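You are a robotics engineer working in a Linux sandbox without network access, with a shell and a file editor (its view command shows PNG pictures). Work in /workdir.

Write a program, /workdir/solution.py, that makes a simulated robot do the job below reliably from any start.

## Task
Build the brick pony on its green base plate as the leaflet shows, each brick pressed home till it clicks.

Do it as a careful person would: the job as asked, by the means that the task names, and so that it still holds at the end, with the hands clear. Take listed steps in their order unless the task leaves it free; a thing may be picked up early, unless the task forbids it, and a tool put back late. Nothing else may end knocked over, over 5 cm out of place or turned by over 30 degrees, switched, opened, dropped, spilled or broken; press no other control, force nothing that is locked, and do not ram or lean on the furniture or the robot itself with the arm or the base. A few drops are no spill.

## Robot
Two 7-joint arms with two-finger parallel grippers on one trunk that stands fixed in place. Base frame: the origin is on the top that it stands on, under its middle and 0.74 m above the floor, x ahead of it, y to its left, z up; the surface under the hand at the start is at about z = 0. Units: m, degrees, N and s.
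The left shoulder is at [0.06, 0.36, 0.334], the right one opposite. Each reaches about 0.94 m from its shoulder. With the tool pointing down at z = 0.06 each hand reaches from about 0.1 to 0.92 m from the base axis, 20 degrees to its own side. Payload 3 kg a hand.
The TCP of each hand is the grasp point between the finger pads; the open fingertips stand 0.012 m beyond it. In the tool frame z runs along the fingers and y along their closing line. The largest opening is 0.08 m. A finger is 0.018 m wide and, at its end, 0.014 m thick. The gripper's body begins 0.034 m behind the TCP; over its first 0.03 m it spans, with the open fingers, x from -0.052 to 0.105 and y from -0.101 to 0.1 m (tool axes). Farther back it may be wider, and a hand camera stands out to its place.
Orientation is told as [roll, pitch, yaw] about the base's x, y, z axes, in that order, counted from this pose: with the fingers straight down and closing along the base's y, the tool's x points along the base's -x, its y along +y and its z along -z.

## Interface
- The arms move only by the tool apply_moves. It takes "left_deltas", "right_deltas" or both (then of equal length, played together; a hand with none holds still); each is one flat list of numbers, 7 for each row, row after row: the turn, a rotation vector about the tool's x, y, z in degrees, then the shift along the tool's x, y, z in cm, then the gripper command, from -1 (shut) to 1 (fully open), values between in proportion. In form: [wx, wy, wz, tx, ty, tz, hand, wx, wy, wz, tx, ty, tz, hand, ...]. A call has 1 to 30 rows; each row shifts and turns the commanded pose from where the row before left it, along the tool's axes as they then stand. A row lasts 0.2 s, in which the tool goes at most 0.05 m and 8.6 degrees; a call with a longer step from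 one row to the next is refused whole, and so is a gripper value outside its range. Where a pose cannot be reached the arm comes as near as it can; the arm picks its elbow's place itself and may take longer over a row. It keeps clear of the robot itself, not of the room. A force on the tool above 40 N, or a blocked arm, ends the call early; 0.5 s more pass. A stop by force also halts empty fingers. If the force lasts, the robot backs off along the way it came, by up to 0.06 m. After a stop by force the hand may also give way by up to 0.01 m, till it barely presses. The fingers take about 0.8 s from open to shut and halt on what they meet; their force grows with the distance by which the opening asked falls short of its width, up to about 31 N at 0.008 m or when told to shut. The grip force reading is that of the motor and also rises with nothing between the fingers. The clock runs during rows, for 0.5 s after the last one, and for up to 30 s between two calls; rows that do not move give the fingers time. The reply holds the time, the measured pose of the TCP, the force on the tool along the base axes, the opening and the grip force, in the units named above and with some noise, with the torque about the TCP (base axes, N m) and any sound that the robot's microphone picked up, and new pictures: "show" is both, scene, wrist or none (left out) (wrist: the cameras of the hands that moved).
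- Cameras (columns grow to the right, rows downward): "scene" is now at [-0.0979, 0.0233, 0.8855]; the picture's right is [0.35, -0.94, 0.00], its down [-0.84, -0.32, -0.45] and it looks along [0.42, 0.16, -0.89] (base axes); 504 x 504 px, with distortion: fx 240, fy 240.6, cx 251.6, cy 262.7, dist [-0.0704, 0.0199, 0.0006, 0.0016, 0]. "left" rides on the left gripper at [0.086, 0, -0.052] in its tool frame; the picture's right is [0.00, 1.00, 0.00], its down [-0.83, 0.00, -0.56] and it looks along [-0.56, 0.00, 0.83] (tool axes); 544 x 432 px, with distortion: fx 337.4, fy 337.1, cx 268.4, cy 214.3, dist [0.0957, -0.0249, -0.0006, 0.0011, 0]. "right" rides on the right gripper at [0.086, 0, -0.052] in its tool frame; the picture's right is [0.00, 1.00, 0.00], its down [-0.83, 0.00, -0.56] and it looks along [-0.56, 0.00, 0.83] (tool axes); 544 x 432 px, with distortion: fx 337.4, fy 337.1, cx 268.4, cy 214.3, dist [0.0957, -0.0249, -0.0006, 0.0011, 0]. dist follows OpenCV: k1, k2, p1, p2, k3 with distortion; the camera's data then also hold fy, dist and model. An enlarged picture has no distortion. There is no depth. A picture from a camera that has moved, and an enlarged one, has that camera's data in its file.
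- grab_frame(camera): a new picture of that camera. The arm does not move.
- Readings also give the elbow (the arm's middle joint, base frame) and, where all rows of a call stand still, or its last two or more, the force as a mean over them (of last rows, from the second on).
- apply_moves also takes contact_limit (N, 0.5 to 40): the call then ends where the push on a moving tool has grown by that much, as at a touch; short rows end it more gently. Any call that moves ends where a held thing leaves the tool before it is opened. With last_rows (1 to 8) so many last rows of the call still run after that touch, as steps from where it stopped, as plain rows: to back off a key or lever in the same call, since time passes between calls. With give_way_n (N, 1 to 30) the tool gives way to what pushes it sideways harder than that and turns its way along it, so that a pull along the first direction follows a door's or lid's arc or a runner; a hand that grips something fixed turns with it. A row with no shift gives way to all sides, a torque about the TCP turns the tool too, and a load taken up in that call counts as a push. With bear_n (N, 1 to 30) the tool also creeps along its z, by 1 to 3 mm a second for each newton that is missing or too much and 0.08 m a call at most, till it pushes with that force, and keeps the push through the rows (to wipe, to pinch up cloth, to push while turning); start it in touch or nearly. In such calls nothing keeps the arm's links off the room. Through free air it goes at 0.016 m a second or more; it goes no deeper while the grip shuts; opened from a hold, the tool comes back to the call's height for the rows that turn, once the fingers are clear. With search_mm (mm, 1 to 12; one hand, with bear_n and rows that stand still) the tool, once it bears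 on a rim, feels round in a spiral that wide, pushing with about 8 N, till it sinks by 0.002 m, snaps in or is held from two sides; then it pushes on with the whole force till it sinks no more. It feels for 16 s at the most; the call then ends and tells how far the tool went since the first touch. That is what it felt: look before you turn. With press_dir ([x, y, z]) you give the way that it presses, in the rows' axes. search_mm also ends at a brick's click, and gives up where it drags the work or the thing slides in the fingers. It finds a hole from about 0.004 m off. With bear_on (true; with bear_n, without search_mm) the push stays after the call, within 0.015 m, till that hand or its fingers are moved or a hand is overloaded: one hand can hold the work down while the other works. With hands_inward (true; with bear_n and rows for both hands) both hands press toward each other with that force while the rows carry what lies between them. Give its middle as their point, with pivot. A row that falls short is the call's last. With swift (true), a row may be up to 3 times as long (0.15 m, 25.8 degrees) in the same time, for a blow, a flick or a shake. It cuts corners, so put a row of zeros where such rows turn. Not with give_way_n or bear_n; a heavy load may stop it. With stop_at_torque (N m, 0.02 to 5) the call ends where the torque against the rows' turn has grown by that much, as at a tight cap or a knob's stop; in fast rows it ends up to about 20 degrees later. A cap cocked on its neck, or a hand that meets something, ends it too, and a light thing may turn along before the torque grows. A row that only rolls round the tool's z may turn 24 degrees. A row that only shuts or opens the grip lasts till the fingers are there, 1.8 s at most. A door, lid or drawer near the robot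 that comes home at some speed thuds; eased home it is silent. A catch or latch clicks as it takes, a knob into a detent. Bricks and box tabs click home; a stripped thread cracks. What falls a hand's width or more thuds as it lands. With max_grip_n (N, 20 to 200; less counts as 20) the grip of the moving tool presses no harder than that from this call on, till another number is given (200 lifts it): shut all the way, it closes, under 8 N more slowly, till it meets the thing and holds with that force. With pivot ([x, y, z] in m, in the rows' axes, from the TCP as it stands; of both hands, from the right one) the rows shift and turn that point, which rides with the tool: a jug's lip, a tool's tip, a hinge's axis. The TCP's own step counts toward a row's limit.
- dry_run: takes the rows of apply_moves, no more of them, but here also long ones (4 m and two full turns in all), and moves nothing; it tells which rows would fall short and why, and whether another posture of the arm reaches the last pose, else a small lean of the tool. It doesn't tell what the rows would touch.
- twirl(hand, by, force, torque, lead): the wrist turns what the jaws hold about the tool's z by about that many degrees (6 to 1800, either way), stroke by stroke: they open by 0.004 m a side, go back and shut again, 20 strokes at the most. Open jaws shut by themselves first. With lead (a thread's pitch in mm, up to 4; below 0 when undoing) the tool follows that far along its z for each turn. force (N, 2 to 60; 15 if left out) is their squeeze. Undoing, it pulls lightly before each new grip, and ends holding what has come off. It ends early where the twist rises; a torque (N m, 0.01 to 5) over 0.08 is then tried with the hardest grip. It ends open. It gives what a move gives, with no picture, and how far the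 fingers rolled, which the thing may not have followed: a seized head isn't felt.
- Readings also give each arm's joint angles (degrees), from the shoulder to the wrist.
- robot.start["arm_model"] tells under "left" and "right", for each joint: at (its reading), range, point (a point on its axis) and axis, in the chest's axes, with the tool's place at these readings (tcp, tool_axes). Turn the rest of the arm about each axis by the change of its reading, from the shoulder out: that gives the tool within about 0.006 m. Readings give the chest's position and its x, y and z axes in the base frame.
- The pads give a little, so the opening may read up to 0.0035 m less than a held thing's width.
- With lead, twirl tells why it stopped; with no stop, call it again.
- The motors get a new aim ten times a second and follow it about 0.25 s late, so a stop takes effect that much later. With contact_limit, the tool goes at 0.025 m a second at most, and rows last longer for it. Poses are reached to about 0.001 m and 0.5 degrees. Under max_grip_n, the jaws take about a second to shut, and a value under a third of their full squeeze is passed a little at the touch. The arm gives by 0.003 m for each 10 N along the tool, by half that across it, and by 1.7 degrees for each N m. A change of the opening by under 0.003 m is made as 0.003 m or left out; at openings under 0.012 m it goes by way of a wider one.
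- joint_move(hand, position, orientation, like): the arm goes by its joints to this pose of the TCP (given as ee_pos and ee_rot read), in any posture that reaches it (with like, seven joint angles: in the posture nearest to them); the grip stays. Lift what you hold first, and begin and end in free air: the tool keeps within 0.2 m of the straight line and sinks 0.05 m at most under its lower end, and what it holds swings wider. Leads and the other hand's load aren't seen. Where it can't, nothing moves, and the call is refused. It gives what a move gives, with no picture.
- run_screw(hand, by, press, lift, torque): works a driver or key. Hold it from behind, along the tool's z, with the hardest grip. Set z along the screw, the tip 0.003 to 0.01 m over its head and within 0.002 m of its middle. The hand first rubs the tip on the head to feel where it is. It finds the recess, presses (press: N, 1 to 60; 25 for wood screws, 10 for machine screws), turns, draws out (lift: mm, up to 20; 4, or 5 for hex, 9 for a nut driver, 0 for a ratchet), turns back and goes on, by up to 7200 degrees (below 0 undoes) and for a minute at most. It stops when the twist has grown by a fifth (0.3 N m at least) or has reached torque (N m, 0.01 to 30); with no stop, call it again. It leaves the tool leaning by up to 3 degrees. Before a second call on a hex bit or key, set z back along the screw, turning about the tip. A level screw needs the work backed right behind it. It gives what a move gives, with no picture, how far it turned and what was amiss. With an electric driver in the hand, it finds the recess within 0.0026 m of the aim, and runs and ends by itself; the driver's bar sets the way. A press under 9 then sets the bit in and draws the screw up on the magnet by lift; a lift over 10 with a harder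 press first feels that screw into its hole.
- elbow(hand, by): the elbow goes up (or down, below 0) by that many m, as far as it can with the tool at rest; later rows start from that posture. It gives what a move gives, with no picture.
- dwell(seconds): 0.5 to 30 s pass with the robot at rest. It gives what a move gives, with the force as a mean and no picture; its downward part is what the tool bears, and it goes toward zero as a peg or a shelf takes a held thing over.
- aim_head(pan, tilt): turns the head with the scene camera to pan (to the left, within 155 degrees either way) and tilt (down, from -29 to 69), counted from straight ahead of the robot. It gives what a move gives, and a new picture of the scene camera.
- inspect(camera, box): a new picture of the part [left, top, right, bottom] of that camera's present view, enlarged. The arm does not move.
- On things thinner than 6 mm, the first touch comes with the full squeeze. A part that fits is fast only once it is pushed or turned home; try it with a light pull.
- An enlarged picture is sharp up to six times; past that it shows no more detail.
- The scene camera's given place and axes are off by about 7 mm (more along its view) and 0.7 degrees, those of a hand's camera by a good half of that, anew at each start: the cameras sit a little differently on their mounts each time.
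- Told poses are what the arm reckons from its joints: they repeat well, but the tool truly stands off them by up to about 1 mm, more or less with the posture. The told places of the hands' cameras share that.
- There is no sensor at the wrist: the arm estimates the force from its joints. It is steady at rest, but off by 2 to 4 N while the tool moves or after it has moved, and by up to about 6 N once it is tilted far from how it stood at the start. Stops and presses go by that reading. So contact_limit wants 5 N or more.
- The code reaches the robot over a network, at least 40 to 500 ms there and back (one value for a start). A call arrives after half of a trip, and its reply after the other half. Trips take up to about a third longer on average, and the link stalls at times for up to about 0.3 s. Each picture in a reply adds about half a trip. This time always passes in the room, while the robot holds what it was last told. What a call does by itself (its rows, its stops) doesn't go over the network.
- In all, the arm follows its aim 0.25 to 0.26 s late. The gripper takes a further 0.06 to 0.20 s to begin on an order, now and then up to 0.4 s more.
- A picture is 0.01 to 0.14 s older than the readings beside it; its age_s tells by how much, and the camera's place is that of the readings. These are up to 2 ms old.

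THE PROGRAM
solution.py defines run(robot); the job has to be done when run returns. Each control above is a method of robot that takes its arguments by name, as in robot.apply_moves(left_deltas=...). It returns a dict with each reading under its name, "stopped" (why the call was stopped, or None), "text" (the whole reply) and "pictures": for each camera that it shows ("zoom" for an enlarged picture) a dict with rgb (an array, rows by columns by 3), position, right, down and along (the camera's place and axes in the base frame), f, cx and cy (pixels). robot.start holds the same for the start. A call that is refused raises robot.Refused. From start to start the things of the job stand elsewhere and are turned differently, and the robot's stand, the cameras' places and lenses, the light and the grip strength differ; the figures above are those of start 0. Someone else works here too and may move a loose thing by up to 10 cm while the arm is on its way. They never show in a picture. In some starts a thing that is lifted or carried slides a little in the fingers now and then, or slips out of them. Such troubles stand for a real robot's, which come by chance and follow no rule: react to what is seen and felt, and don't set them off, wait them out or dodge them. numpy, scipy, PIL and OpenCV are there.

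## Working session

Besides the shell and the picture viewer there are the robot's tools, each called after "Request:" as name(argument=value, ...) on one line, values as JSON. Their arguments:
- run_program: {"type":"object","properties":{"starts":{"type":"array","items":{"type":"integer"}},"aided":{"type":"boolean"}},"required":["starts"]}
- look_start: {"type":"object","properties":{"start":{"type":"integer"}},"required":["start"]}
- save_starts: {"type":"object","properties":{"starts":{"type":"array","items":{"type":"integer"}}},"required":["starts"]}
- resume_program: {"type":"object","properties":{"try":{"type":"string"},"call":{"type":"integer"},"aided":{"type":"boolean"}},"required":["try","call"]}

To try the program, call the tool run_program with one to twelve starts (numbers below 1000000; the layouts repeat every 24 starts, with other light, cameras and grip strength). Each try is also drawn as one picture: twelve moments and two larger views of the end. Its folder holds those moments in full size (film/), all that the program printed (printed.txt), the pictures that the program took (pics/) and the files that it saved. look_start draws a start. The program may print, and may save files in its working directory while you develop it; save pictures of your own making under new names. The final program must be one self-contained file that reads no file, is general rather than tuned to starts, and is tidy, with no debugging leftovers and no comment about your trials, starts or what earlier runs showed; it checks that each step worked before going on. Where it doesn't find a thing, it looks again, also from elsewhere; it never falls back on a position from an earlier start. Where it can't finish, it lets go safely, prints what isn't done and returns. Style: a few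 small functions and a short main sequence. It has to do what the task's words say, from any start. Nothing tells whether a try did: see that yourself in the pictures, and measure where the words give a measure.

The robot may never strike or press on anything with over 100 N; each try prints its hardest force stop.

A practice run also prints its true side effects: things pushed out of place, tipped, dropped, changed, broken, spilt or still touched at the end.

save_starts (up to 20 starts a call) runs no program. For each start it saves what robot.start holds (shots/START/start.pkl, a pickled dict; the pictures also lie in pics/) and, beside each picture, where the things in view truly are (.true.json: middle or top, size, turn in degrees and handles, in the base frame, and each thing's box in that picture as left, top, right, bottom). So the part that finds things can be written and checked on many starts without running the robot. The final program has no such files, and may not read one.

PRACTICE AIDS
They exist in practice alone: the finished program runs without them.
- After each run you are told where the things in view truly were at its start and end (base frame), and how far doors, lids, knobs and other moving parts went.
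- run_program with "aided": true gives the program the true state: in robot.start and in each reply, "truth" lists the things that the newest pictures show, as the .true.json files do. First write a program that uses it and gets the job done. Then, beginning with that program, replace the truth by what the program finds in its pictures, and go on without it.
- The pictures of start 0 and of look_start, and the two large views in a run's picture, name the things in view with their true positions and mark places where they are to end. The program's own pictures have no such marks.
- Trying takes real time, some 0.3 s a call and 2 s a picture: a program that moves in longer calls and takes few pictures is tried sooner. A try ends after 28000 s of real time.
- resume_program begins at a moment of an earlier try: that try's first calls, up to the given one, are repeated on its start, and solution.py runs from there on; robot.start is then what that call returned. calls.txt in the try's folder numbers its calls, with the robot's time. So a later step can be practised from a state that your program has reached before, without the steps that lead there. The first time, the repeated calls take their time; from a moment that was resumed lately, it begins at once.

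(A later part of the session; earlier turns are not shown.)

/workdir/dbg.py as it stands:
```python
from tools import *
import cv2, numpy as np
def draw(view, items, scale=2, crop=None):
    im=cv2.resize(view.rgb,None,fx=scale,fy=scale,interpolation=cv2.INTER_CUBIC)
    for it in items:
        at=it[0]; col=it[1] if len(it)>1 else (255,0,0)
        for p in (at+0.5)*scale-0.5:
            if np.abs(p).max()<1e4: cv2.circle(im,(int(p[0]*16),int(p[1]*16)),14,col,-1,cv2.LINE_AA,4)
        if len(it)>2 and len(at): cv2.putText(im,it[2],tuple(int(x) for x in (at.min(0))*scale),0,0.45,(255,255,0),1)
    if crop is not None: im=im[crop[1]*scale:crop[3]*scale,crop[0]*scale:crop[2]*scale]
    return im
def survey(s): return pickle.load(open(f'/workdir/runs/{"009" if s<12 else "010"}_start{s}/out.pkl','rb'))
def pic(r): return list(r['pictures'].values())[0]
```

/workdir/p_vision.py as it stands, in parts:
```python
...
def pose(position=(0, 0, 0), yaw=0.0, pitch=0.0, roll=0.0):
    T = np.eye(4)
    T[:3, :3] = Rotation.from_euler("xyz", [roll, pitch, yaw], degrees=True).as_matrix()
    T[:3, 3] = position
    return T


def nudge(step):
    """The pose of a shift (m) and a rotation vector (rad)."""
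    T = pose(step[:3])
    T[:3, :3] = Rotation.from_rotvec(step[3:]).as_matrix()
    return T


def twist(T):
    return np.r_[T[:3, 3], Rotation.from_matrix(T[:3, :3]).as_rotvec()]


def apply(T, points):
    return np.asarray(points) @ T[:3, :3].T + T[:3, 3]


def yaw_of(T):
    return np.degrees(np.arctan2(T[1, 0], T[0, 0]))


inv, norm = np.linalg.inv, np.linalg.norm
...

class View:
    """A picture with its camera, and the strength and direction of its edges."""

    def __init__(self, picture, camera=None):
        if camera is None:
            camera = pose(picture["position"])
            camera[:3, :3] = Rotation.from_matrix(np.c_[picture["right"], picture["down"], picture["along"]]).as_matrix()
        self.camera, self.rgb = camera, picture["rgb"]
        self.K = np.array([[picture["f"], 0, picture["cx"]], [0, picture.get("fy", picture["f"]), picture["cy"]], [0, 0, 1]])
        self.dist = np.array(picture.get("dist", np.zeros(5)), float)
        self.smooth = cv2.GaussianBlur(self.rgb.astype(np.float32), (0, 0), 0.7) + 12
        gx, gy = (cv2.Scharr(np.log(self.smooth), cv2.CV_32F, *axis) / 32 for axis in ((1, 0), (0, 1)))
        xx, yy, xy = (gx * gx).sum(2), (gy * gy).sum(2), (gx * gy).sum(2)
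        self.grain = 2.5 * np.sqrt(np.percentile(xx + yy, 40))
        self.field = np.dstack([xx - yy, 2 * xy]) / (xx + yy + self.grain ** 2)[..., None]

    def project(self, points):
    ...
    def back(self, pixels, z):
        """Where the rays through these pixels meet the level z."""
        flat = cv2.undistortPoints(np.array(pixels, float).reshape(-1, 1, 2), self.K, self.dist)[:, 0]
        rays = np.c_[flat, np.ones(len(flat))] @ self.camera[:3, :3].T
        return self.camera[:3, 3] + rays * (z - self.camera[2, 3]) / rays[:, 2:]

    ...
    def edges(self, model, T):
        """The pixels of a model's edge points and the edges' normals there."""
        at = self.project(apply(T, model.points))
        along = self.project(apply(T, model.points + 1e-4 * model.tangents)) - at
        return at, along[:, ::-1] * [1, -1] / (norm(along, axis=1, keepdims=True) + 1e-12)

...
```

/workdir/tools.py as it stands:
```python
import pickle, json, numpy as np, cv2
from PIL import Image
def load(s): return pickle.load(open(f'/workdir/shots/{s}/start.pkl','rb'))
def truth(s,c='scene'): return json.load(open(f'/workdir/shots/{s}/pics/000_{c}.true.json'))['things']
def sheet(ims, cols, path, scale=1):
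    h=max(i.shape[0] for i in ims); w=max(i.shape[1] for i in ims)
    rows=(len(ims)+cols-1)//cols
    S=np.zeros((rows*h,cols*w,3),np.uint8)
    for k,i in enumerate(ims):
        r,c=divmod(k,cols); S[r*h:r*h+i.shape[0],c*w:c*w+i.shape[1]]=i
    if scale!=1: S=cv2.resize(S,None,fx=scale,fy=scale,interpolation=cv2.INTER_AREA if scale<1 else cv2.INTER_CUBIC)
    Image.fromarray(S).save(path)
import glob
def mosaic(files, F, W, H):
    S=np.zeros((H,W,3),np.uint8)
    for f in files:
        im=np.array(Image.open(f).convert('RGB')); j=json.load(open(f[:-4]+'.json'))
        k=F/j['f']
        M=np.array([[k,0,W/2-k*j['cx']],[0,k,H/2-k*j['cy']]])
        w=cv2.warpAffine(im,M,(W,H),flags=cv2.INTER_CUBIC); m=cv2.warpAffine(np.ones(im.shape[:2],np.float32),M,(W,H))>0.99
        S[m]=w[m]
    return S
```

```bash
cd /workdir
cat > p_arm.py <<'E'


# ---------------------------------------------------------------- the arms
# A hand's frame is the one its readings tell: z runs up the fingers, y across them, and the camera rides at -x.

TO_TOOL = np.array([-1, 1, -1])


class Chain:
    """The kinematics of one arm, for many postures at once."""

    def __init__(self, start, side):
        model = start["arm_model"][side]
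        axes, chest = np.array(start["chest axes"]), np.array(start["chest position"])
        self.zero, self.limits = np.radians(model["at"]), np.radians(model["range"]).T
        self.points, self.axes = model["point"] @ axes + chest, model["axis"] @ axes
        self.hand = pose(model["tcp"] @ axes + chest)
        self.hand[:3, :3] = Rotation.from_matrix((model["tool_axes"] @ axes).T * TO_TOOL).as_matrix()

    def forward(self, joints):
        """The hand's poses, and a point on each joint's axis with that axis."""
        R, shift, points, axes = np.eye(3)[None], np.zeros((len(joints), 3)), [], []
        for point, axis, turn in zip(self.points, self.axes, (joints - self.zero).T):
            points.append(R @ point + shift)
            R = R @ Rotation.from_rotvec(np.outer(turn, axis / norm(axis))).as_matrix()
            axes.append(R @ axis)
            shift = points[-1] - R @ point
        hands = np.tile(np.eye(4), (len(joints), 1, 1))
        hands[:, :3, :3], hands[:, :3, 3] = R, shift
        return hands @ self.hand, np.stack(points, 1), np.stack(axes, 1)

    def solve(self, goals, joints, rounds=25):
        """Postures near these that bring the hand to the goals, and by how much each misses."""
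        for _ in range(rounds):
            hands, points, axes = self.forward(joints)
            turn = Rotation.from_matrix(goals[..., :3, :3] @ hands[:, :3, :3].transpose(0, 2, 1)).as_rotvec()
            miss = np.c_[goals[..., :3, 3] - hands[:, :3, 3], 0.3 * turn]
            J = np.concatenate([np.cross(axes, hands[:, None, :3, 3] - points), 0.3 * axes], 2)
            step = (J @ np.linalg.solve(J.transpose(0, 2, 1) @ J + 1e-4 * np.eye(6), miss[..., None]))[..., 0]
            joints = np.clip(joints + step / np.maximum(1, abs(step).max(1, keepdims=True) / 0.4),
                             self.limits[0] + 0.05, self.limits[1] - 0.05)
        return joints, norm(miss, axis=1)


class Arm:
    def __init__(self, robot, side):
        self.robot, self.side, self.chain = robot, side, Chain(robot.start, side)
        self.read(robot.start)
        self.opening = self.gap
        self.mount = inv(self.pose) @ camera_of(robot.start["pictures"][side])
        self.mount_error = np.eye(4)

    def read(self, reply):
        told = {key[len(self.side) + 1:]: value for key, value in reply.items() if key.startswith(self.side)}
        self.pose, self.joints = pose(told["ee_pos"], *told["ee_rot"][::-1]), np.radians(told["joint angles"])
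        self.gap, self.force = told["finger_gap"], np.array(told.get("mean force", told["force"]))
        self.reply = reply
        return reply

    def rows(self, goal, step):
        change = twist(inv(self.pose) @ goal)
        count = int(np.ceil(max(1, norm(change[:3]) / step, np.degrees(norm(change[3:])) / 8)))
        way = [nudge(change * i / count) for i in range(count + 1)]
        steps = [twist(inv(a) @ b) for a, b in zip(way, way[1:])]
        return [[*np.degrees(s[3:]) * TO_TOOL, *s[:3] * 100 * TO_TOOL] for s in steps]

    def send(self, rows, **options):
        for first in range(0, len(rows), 30):
            flat = [float(value) for row in rows[first:first + 30] for value in [*row, self.opening / 0.04 - 1]]
            if self.read(self.robot.apply_moves(**{self.side + "_deltas": flat}, **options))["stopped"]:
                break
        return self.reply

    def move(self, goal, step=0.04, **options):
        """Go straight to a pose and come to rest."""
        return self.send(self.rows(goal, step) + [[0] * 6], **options)

    def grip(self, opening):
        self.opening = min(opening, 0.08)
        self.send([[0] * 6] * 2)

    def jump(self, goal, joints):
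        angles = Rotation.from_matrix(goal[:3, :3]).as_euler("xyz", degrees=True)
        self.read(self.robot.joint_move(hand=self.side, position=goal[:3, 3].tolist(), orientation=angles.tolist(),
                                        like=np.degrees(joints).tolist()))

    def look(self, box=None):
        reply = self.robot.inspect(camera=self.side, box=box) if box else self.robot.grab_frame(camera=self.side)
        picture, = reply["pictures"].values()
        return View(picture, camera_of(picture) @ self.mount_error)
E
python3 - <<'E'
import re
s=open('/workdir/p_vision.py').read()
s=s.replace('''class View:
    """A picture with its camera, and the strength and direction of its edges."""

    def __init__(self, picture, camera=None):
        if camera is None:
            camera = pose(picture["position"])
            camera[:3, :3] = Rotation.from_matrix(np.c_[picture["right"], picture["down"], picture["along"]]).as_matrix()
        self.camera, self.rgb = camera, picture["rgb"]
''','''def camera_of(picture):
    camera = pose(picture["position"])
    camera[:3, :3] = Rotation.from_matrix(np.c_[picture["right"], picture["down"], picture["along"]]).as_matrix()
    return camera


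class View:
    """A picture with its camera, and the strength and direction of its edges."""

    def __init__(self, picture, camera=None):
        self.camera, self.rgb = camera_of(picture) if camera is None else camera, picture["rgb"]
''')
open('/workdir/p_vision.py','w').write(s)
E
cat > e1.py <<'E'

import pickle
np.set_printoptions(suppress=True,linewidth=150,precision=2)
def mm(T): return np.r_[T[:3,3]*1000,Rotation.from_matrix(T[:3,:3]).as_euler('xyz',degrees=True)]
def seed(A,T):
    sg=1 if A.side=='left' else -1; p=T[:3,3]-A.chain.points[0]; az=np.degrees(np.arctan2(p[1],p[0]))
    return np.radians([[-sg*az,0,0,130,0,45,(sg*(yaw_of(T)-az)+225)%360-225]])
def jump(A,T):
    q,e=A.chain.solve(T,seed(A,T),60)
    try: A.jump(T,q[0])
    except A.robot.Refused as x: print('refused',x)
    print(A.side,mm(A.pose),np.degrees(A.joints),e)
def run(robot):
    L,R=Arm(robot,'left'),Arm(robot,'right'); out=[]
    def shot(A):
        r=robot.grab_frame(camera=A.side); out.append((r,L.pose,R.pose,L.joints,R.joints))
    jump(R,pose((0.36,-0.28,0.30),90,-45))
    for yaw in (0,90,-90):
        jump(L,pose((0.36,0.02,0.22),yaw)); shot(R)
    L.grip(0.032); shot(R)
    jump(L,pose((0.25,0.66,0.38),57))
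    jump(R,pose((0.10,-0.16,0.16),125,-40)) ; shot(R)
    jump(R,pose((0.2,0.0,0.25),180,-40)) ; shot(R)
    jump(R,pose((0.25,-0.66,0.38),-57))
    # drag the plate
    L.grip(0.06); P=pose((.3046,.0818,0),78.0)
    jump(L,P@pose((0,0,0.15),-90)); L.move(P@pose((0,0,0.028),-90)); shot(L)
    L.move(P@pose((0,0,0.0195),-90),0.003); print(mm(L.pose),L.force,L.reply['text'][-300:]); shot(L)
    L.move(pose((0.03,0.0,0))@L.pose,0.01); print(mm(L.pose),L.force); shot(L)
    L.move(pose((0.0,0.05,0))@L.pose@pose(yaw=40),0.01); print(mm(L.pose),L.force); shot(L)
    L.move(pose((0,0,0.1))@L.pose); shot(L)
    print(out[0][0].keys())
    pickle.dump(out,open('out.pkl','wb'))
E
cat p_vision.py p_find.py p_arm.py e1.py > solution.py; python3 -c "
import pickle
for c,s,T in pickle.load(open('layouts.pkl','rb'))[1]: print(c,s,T[:2,3].round(3))"
```

```text
green base [0.307 0.082]
white 2x6 [ 0.181 -0.217]
white 2x3 [0.499 0.382]
white 2x2 [0.284 0.375]
white 2x2 [0.49  0.476]
white 2x3 [0.177 0.221]
brown 2x2 [0.115 0.129]
white 2x2 [ 0.394 -0.071]
blue 2x2 [ 0.313 -0.093]
pink slope [0.406 0.341]
white 2x2 [ 0.228 -0.066]
brown 2x2 [0.369 0.26 ]
pink plate [ 0.201 -0.011]
orange round [0.174 0.416]
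white slope [ 0.459 -0.216]
pink slope [0.173 0.292]
red round [ 0.429 -0.011]
yellow tile [ 0.415 -0.293]
white 1x2 [0.236 0.268]
white peg [0.372 0.486]
white peg [0.431 0.2  ]
```

Request:
run_program(starts=[1])

```text
start 1: the program ran to its end; ended at 53 s after 27 calls; force stops 0; side effects: none; picture: runs/013_start1/film.png
truly, at the start (base frame, m): green base plate middle [0.304, 0.082, 0.005], turned 78.0 degrees; red round brick middle [0.427, -0.011, 0.012], turned -46.0 degrees; brown two-by-two brick middle [0.115, 0.131, 0.012], turned 125.0 degrees; brown two-by-two brick middle [0.367, 0.257, 0.012], turned 109.0 degrees; white two-by-two brick middle [0.226, -0.065, 0.012], turned -22.0 degrees; white two-by-two brick middle [0.392, -0.07, 0.012], turned -147.0 degrees; white two-by-six brick middle [0.188, -0.213, 0.012], turned 134.0 degrees; white two-by-three brick middle [0.177, 0.222, 0.012], turned -5.0 degrees; blue two-by-two brick middle [0.316, -0.091, 0.012], turned 92.0 degrees; white two-by-two brick middle [0.488, 0.474, 0.012], turned -16.0 degrees; pink two-by-two sloped brick middle [0.173, 0.292, 0.012], turned -25.0 degrees; yellow two-by-two building tile middle [0.422, -0.29, 0.003], turned 141.0 degrees; white two-by-two brick middle [0.284, 0.375, 0.012], turned -35.0 degrees; white two-by-three brick middle [0.497, 0.381, 0.012], turned -157.0 degrees; pink two-by-two sloped brick middle [0.404, 0.34, 0.012], turned 64.0 degrees; white one-by-two brick middle [0.236, 0.268, 0.012], turned 167.0 degrees
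truly, at the end (base frame, m): green base plate middle [0.333, 0.13, 0.005], turned 115.0 degrees; orange round brick middle [0.174, 0.416, 0.012], turned 45.0 degrees; red round brick middle [0.427, -0.011, 0.012], turned -46.0 degrees; brown two-by-two brick middle [0.115, 0.131, 0.012], turned 125.0 degrees; brown two-by-two brick middle [0.367, 0.257, 0.012], turned 109.0 degrees; white two-by-two brick middle [0.226, -0.065, 0.012], turned -22.0 degrees; white two-by-two brick middle [0.392, -0.07, 0.012], turned -147.0 degrees; white two-by-six brick middle [0.188, -0.213, 0.012], turned 134.0 degrees; white two-by-three brick middle [0.177, 0.222, 0.012], turned -5.0 degrees; blue two-by-two brick middle [0.316, -0.091, 0.012], turned 92.0 degrees; pink two-by-two sloped brick middle [0.173, 0.292, 0.012], turned -25.0 degrees; yellow two-by-two building tile middle [0.422, -0.29, 0.003], turned 141.0 degrees; white two-by-two brick middle [0.284, 0.375, 0.012], turned -35.0 degrees; white two-by-three brick middle [0.497, 0.381, 0.012], turned -157.0 degrees; pink two-by-two sloped brick middle [0.404, 0.34, 0.012], turned 64.0 degrees; white one-by-two brick middle [0.236, 0.268, 0.012], turned 167.0 degrees
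right [ 359.9 -280.   300.2   -0.1  -45.1   90.1] [  11.   -41.5  -18.8  165.4   37.4   63.  -113. ] [0.]
left [359.9  19.8 220.2   0.1  -0.1   0. ] [ 46.   -6.3   2.6 144.3   0.3  42.1  48.4] [0.]
left [359.8  19.6 220.2  -0.1  -0.3  89.9] [ 110.2  -12.9  -62.1  143.7  -16.9   43.8 -209. ] [0.04]
left [360.2  19.8 220.4  -0.1   0.  -90. ] [ 50.1  -6.2  -1.5 144.2  -0.1  42.2 -41.3] [0.]
left [249.5 659.8 380.1  -0.1   0.   56.9] [-56.9 -36.8  -0.7 146.1  -0.4  70.6  -0.4] [0.]
refused it found no way there; nothing moved
right [ 359.9 -280.   300.2   -0.1  -45.1   90.1] [  11.   -41.5  -18.8  165.4   37.4   63.  -113. ] [0.25]
right [ 200.     0.3  249.5    0.   -39.7 -179.9] [  60.8   -7.4   -6.2  140.9   31.9   74.5 -141.8] [0.]
right [ 250.  -660.4  380.     0.1   -0.   -57.2] [-56.9 -36.6  -0.7 146.   -0.3  70.6  -0.1] [0.]
left [304.5  81.9 149.    0.3  -0.1 -11.9] [ 45.8  -9.    3.1 161.5   0.5  27.6  36.6] [0.]
[304.9  81.3  22.7   0.    0.  -12.2] [-0.4  1.6  7.9] joint angles: [-56.9, -36.5, -0.7, 146.0, -0.3, 70.6, -0.2]
right_elbow: [-0.0069, -0.258, 0.637]
left joints allow a turn about the tool's z of: [300.0, -130.0]
chest position: [-0.0, -0.0001, 0.3339]
chest axes: [[1.0, 0.0, 0.0001], [0.0, 1.0, 0.0], [-0.0001, 0.0, 1.0]]
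head pan, tilt: [5.2, 65.6]
[333.9  81.4  22.6   0.    0.  -12.3] [0.5 2.2 8.2]
[335.  130.8  22.7   0.    0.   27.8] [ 2.7 -1.4  8.6]
dict_keys(['stopped', 'text', 'taken', 'pictures'])
```

```bash
cd /workdir && python3 -c "
from dbg import *
o=pickle.load(open('runs/013_start1/out.pkl','rb'))
sheet([pic(x[0])['rgb'] for x in o[:9]],3,'v/a.png',1.2)"
```

```text
(no output)
```

View /workdir/v/a.png

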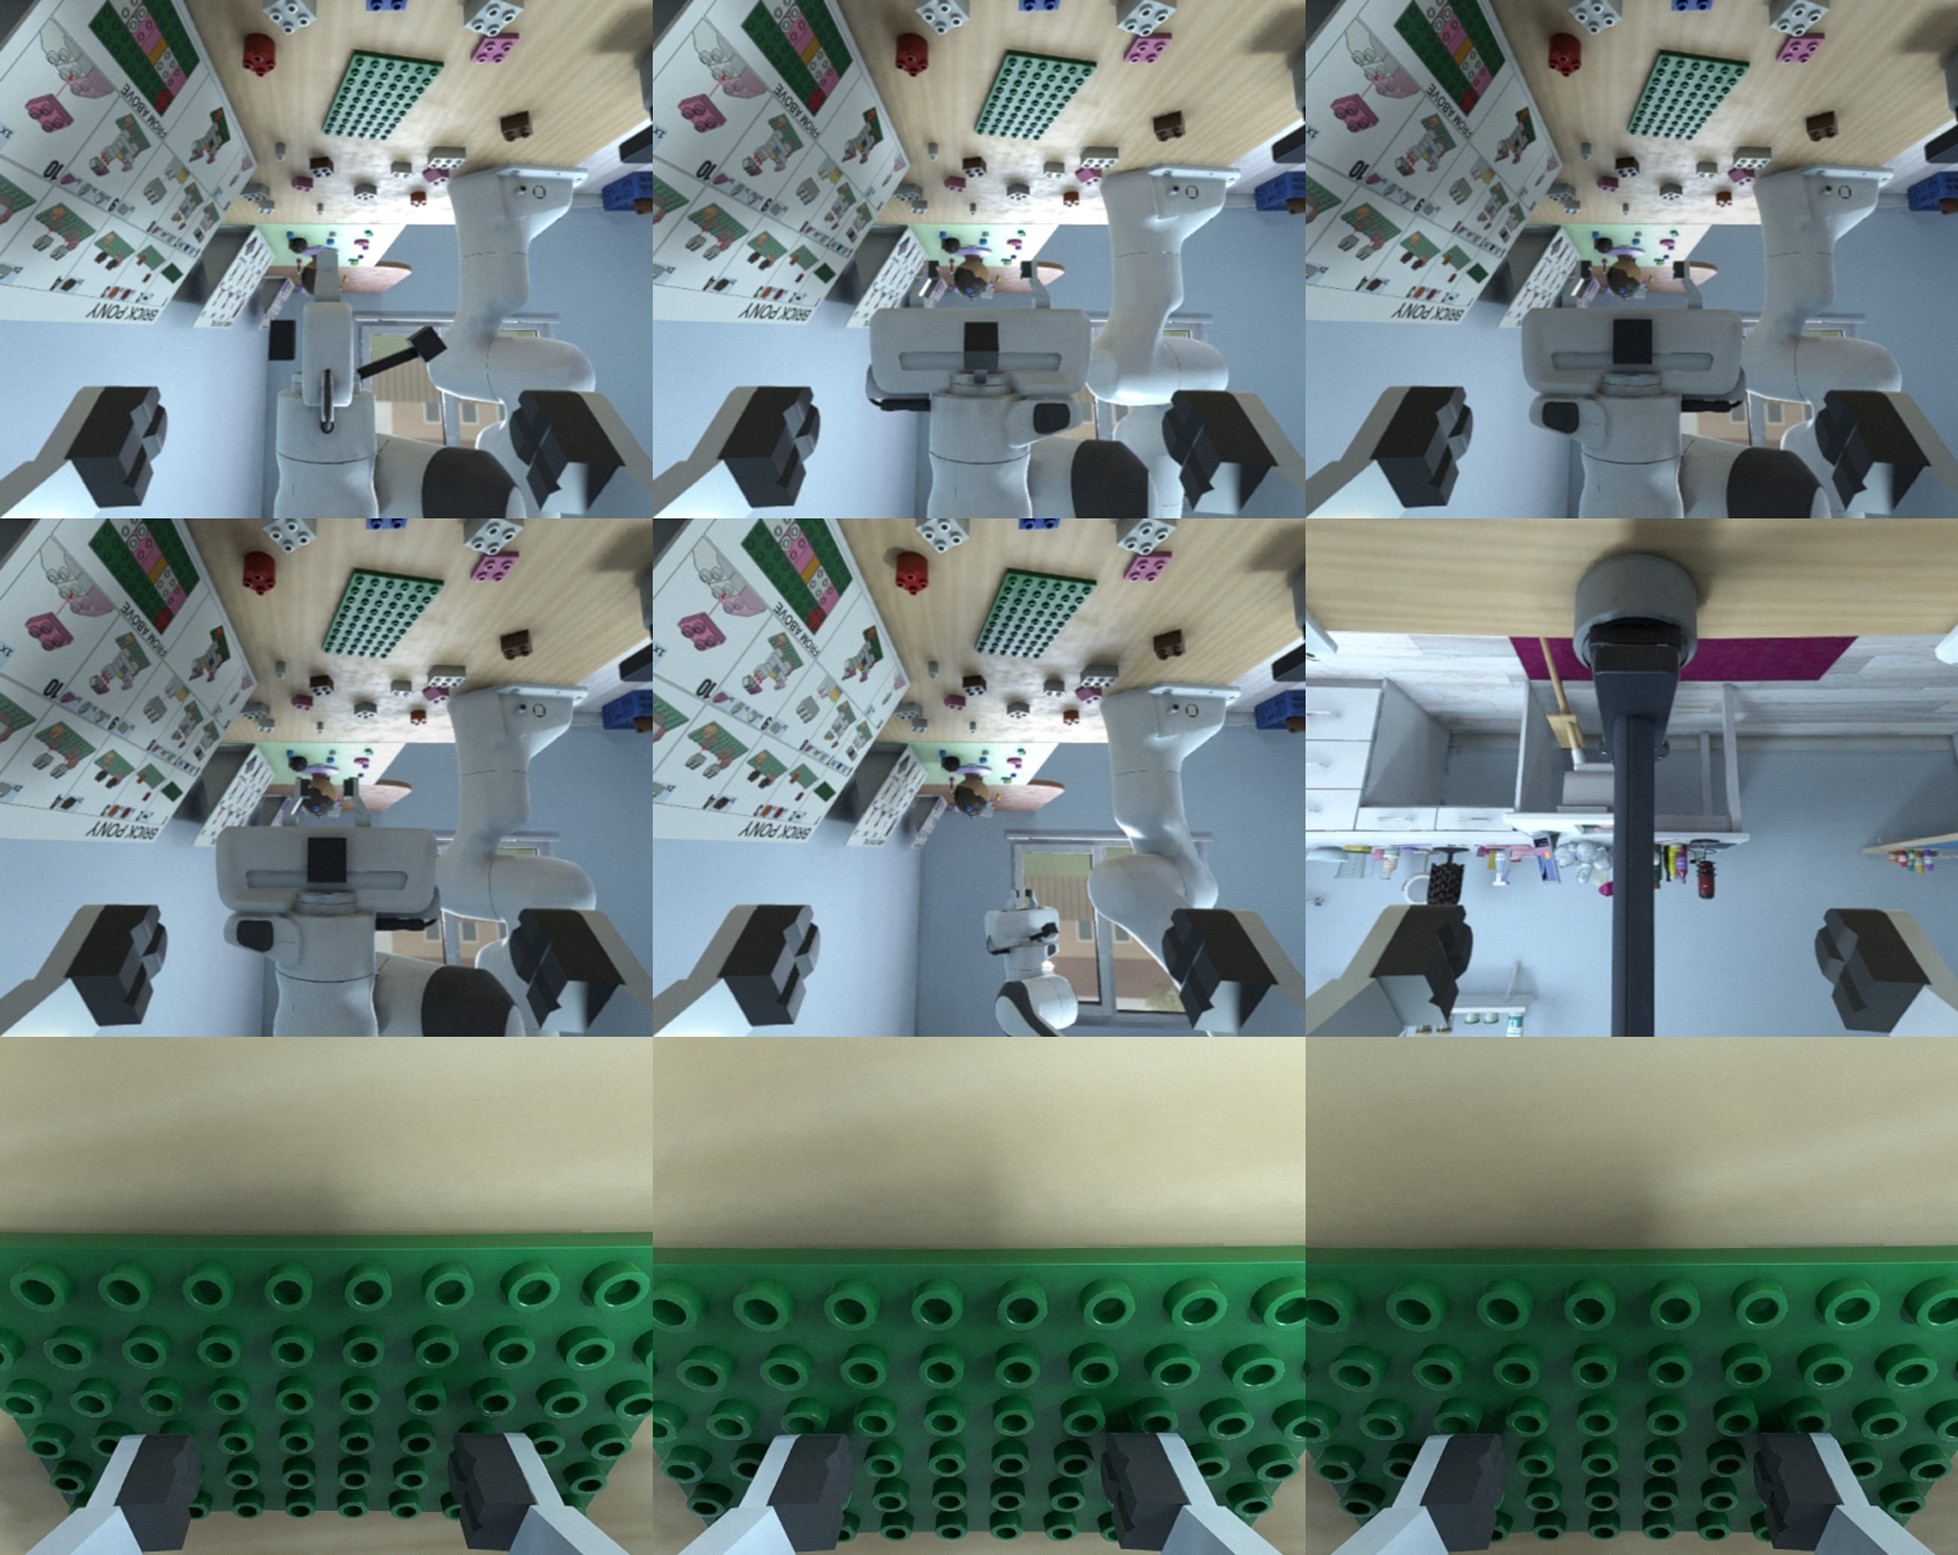

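```bash
cd /workdir && cat > rect.py <<'E'
exec(open('p_vision.py').read())
from dbg import *
def rect(v,o,u,w,ur,wr,res=0.0005,grid=0.02):
    U=np.arange(ur[0],ur[1],res); W=np.arange(wr[1],wr[0],-res)
    P=np.array(o)+U[None,:,None]*np.array(u)+W[:,None,None]*np.array(w)
    px=v.project(P).astype(np.float32); im=cv2.remap(v.rgb,px,None,cv2.INTER_CUBIC).copy()
    for a in np.arange(np.ceil(ur[0]/grid),ur[1]/grid):
        x=int((a*grid-ur[0])/res); im[::4,x]=(255,0,0); cv2.putText(im,'%d'%round(a*grid*100),(x,12),0,0.4,(255,255,0),1)
    for a in np.arange(np.ceil(wr[0]/grid),wr[1]/grid):
        y=min(len(W)-1,int((wr[1]-a*grid)/res)); im[y,::4]=(255,0,0); cv2.putText(im,'%d'%round(a*grid*100),(0,y),0,0.4,(255,255,0),1)
    return im
E
python3 -c "
from rect import *
o=pickle.load(open('runs/013_start1/out.pkl','rb'))
V=[View(pic(x[0])) for x in o]
ims=[rect(V[0],(0.36,0.02,0.22),(1,0,0),(0,0,1),(-.16,.14),(-.03,.25)),rect(V[1],(0.36,0.02,0.22),(1,0,0),(0,0,1),(-.16,.14),(-.03,.25)),rect(V[3],(0.36,0.02,0.22),(1,0,0),(0,0,1),(-.16,.14),(-.03,.25)),
rect(V[5],(0.0,0,0),(0,1,0),(0,0,1),(-.16,.14),(-.03,.25)),rect(V[4],(0.06,0.36,0),(1,0,0),(0,0,1),(-.2,.2),(-.03,.42),0.0008)]
s=survey(7); ims.append(rect(View(pic(s[6])),(0,0,0),(0,1,0),(1,0,0),(-.1,.45),(-.1,.4),0.001))
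sheet(ims,3,'v/a.png')"
```

```text
(no output)
```

View /workdir/v/a.png

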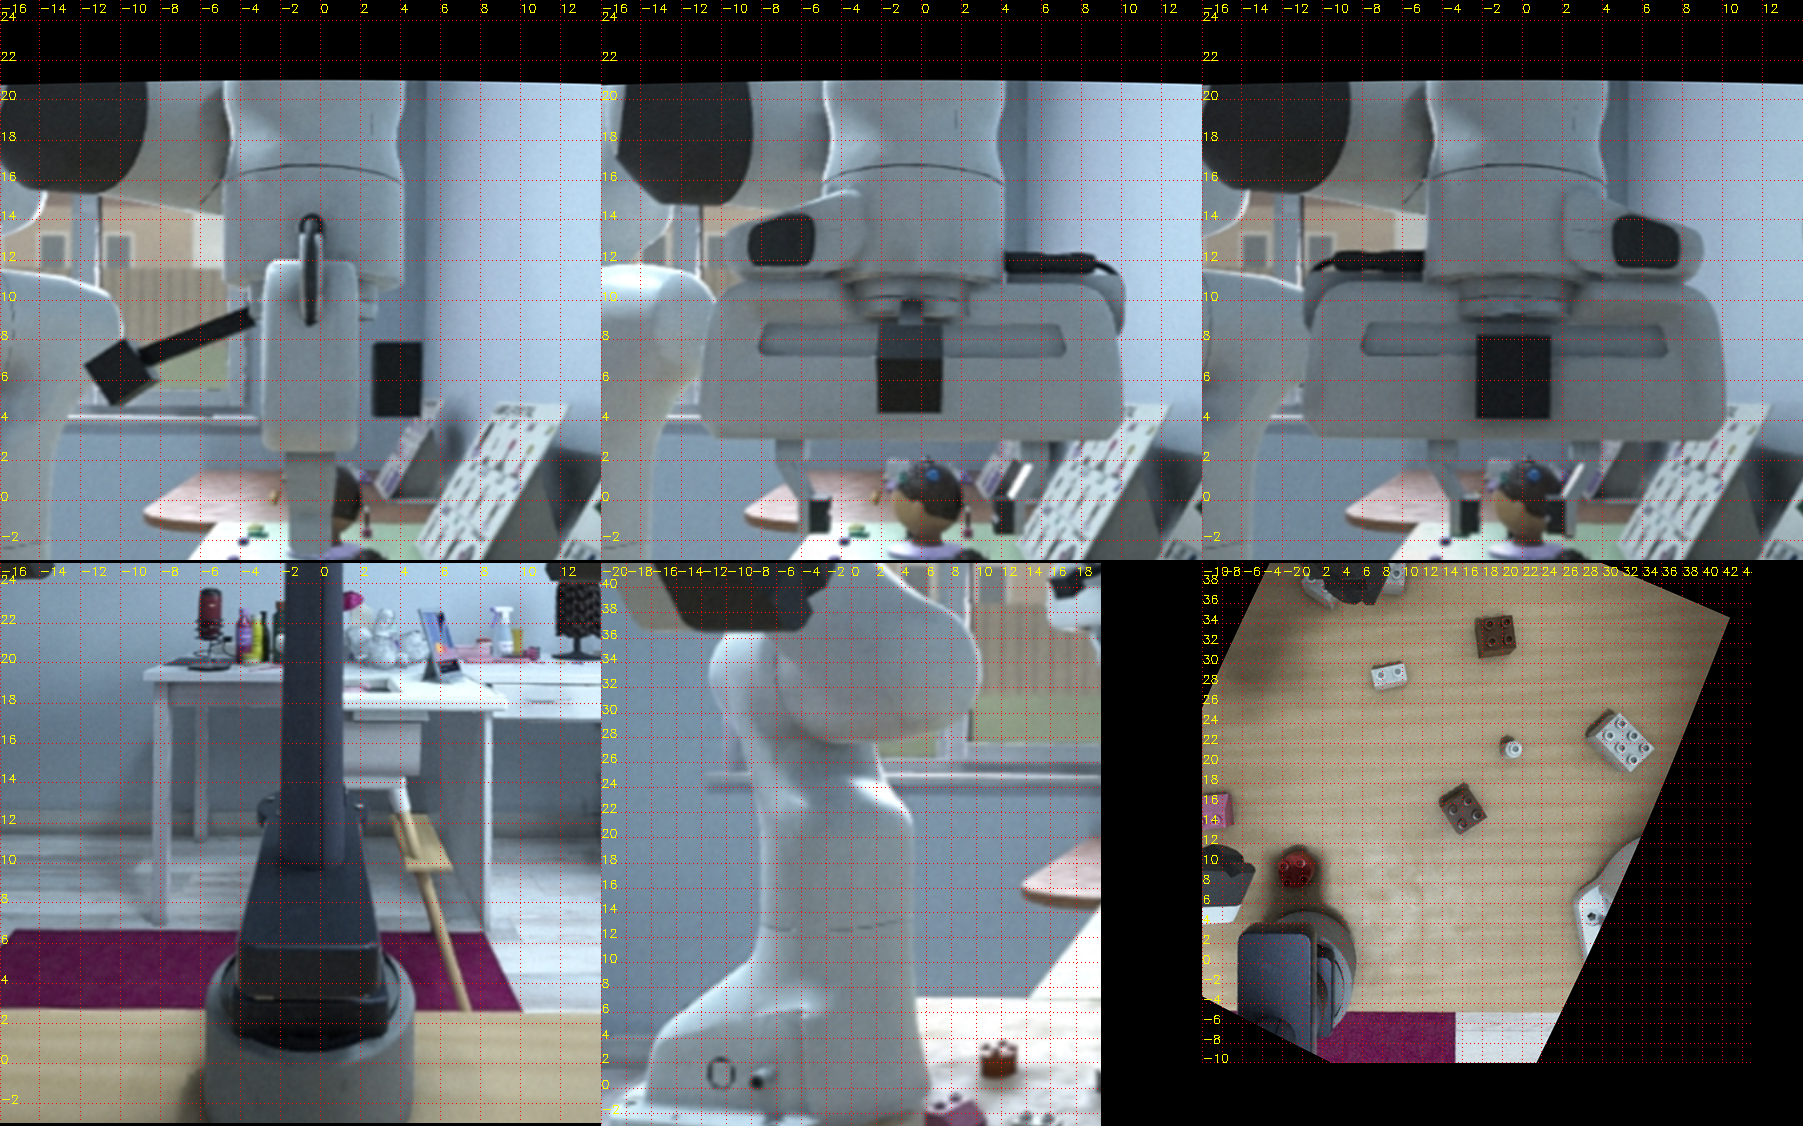

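```bash
cd /workdir
python3 -c "
from rect import *
ims=[cv2.resize(pic(survey(s)[1])['rgb'],(330,330),interpolation=cv2.INTER_AREA) for s in range(24)]
sheet(ims,6,'v/a.png'); p=pic(survey(7)[1]); print(p['rgb'].shape,p['f'],p['position']); sheet([p['rgb']],1,'v/b.png',2)"
```

```text
(504, 504, 3) 477.2 [-8.670e-02  1.000e-04  8.921e-01]
```

View /workdir/v/a.png

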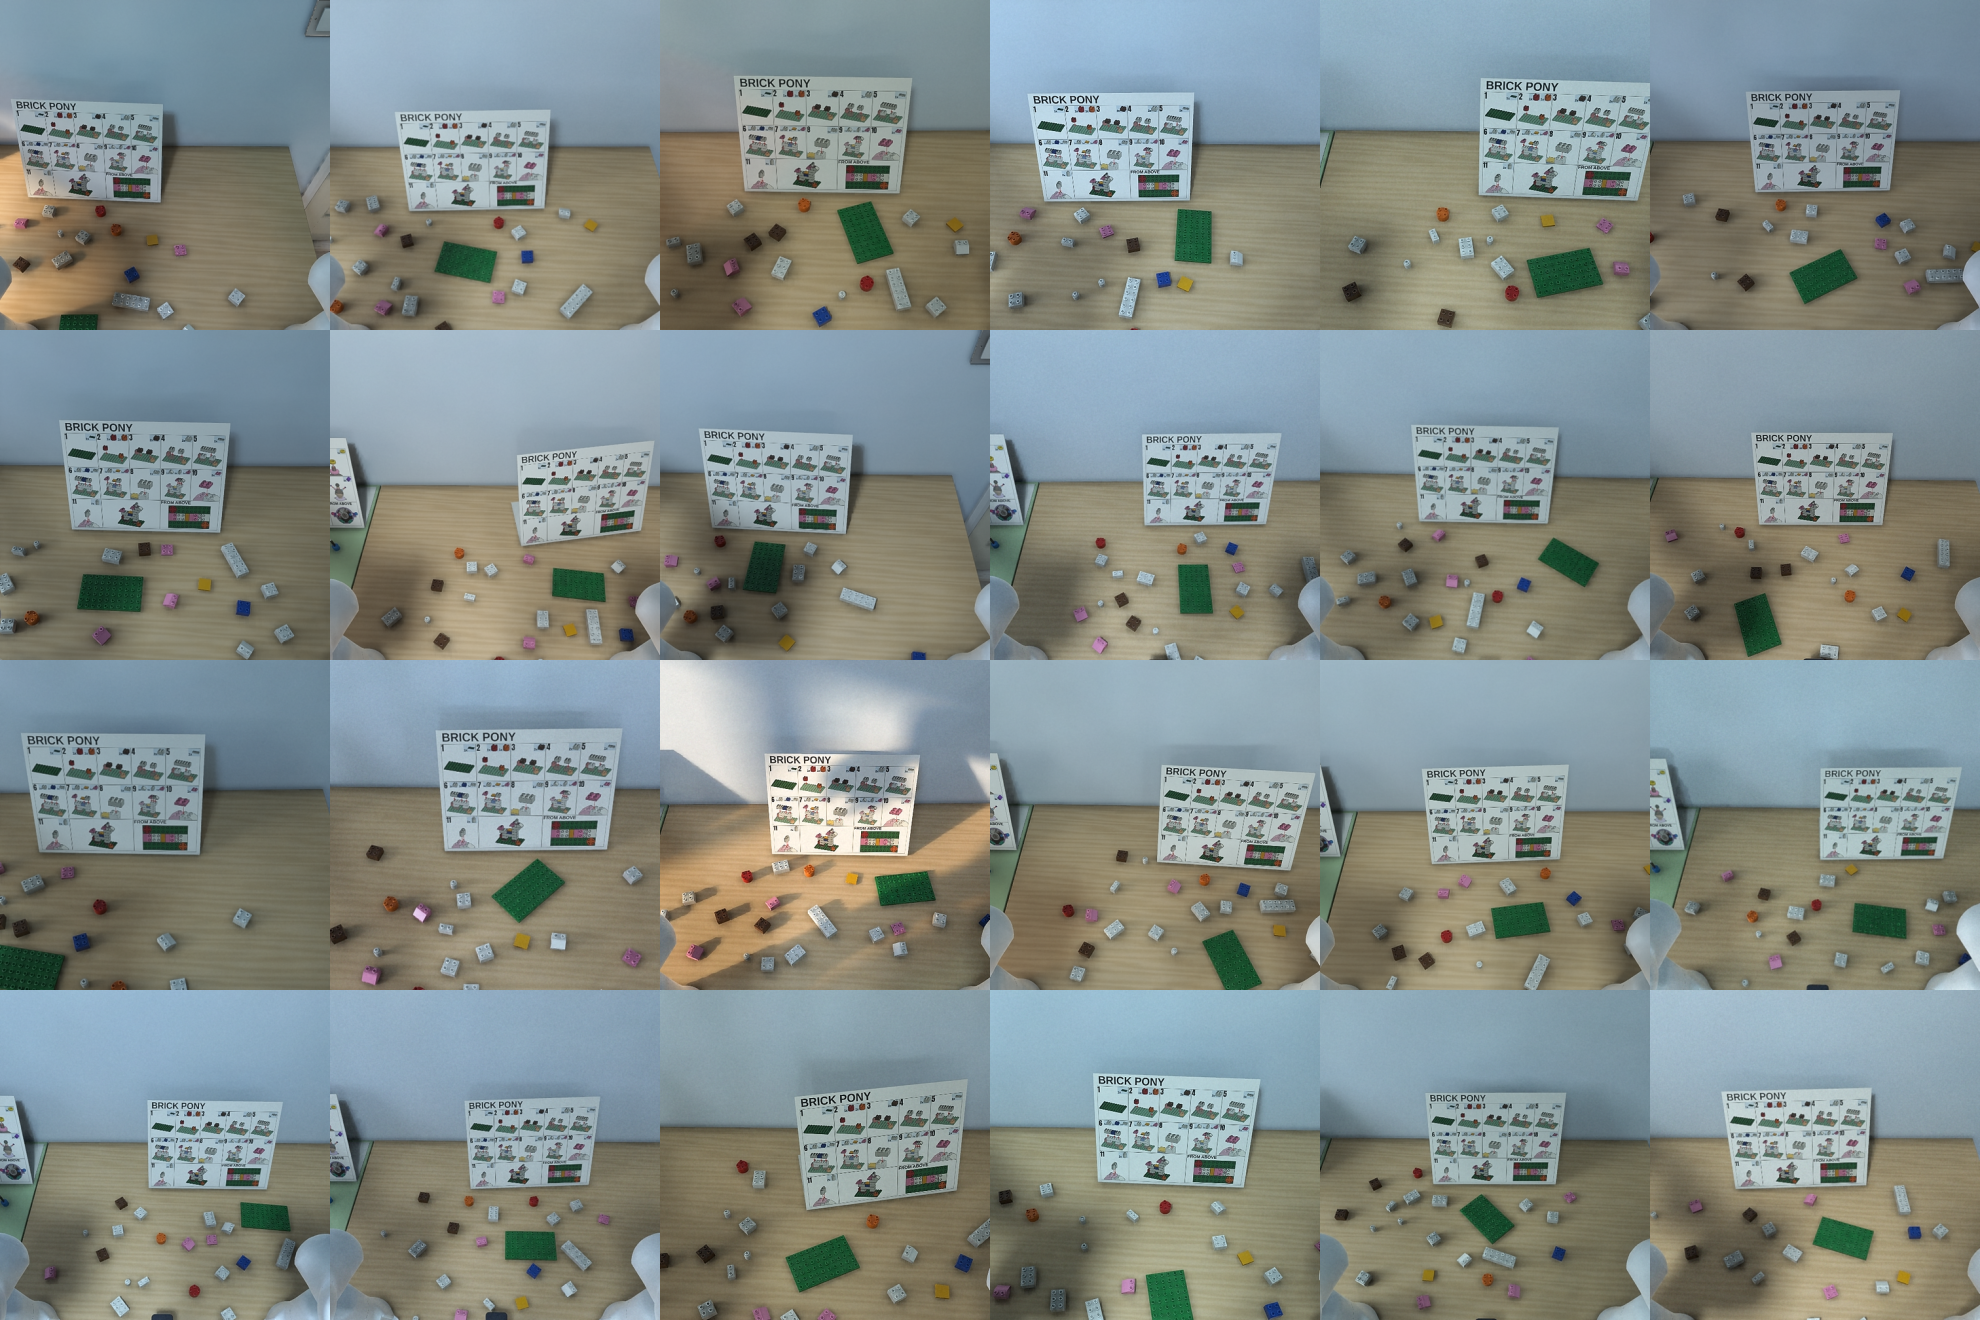

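View /workdir/v/b.png

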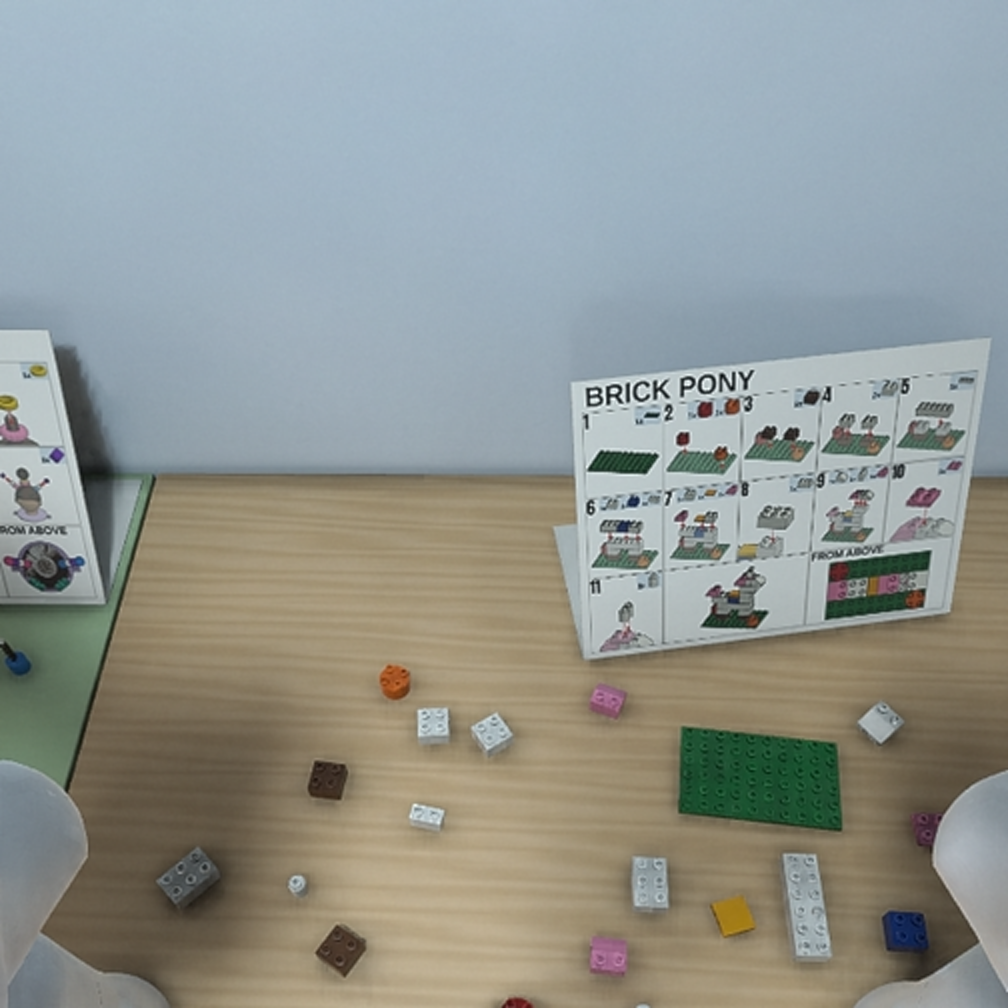

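```bash
cd /workdir && cat > t6.py <<'E'
from rect import *
v=View(pic(survey(7)[1]))
px=(np.array([(571,382),(991,338),(951,611),(584,659)])+.5)/2-.5
def pts(x):
    X,Y,yaw,w,l,lean=x; top=[l*np.sin(lean),l*np.cos(lean)]
    return apply(pose((X,Y,0),yaw),[(top[0],w/2,top[1]),(top[0],-w/2,top[1]),(0,-w/2,0),(0,w/2,0)])
r=least_squares(lambda x:(v.project(pts(x))-px).ravel(),[.55,-.3,10,.4,.28,.5]); print(r.x,np.degrees(r.x[5]),r.fun)
T=pose((*r.x[:2],0),r.x[2]); print(apply(inv(T),v.back([(277,262.7)],0)))
x=r.x
sheet([rect(v,T[:3,3],-T[:3,1],T[:3,:3]@[np.sin(x[5]),0,np.cos(x[5])],(-.24,.24),(-.02,.32),0.0005)],1,'v/b.png')
E
python3 t6.py
```

```text
[ 0.486494   -0.29466099  8.60880475  0.42180945  0.29809853  0.54992858] 31.508586921891222 [ 0.07849831  0.13330138 -0.03485132 -0.14411406  0.03683931  0.11262693
 -0.08717432 -0.10257765]
[[0.18796852 0.20981355 0.        ]]
```

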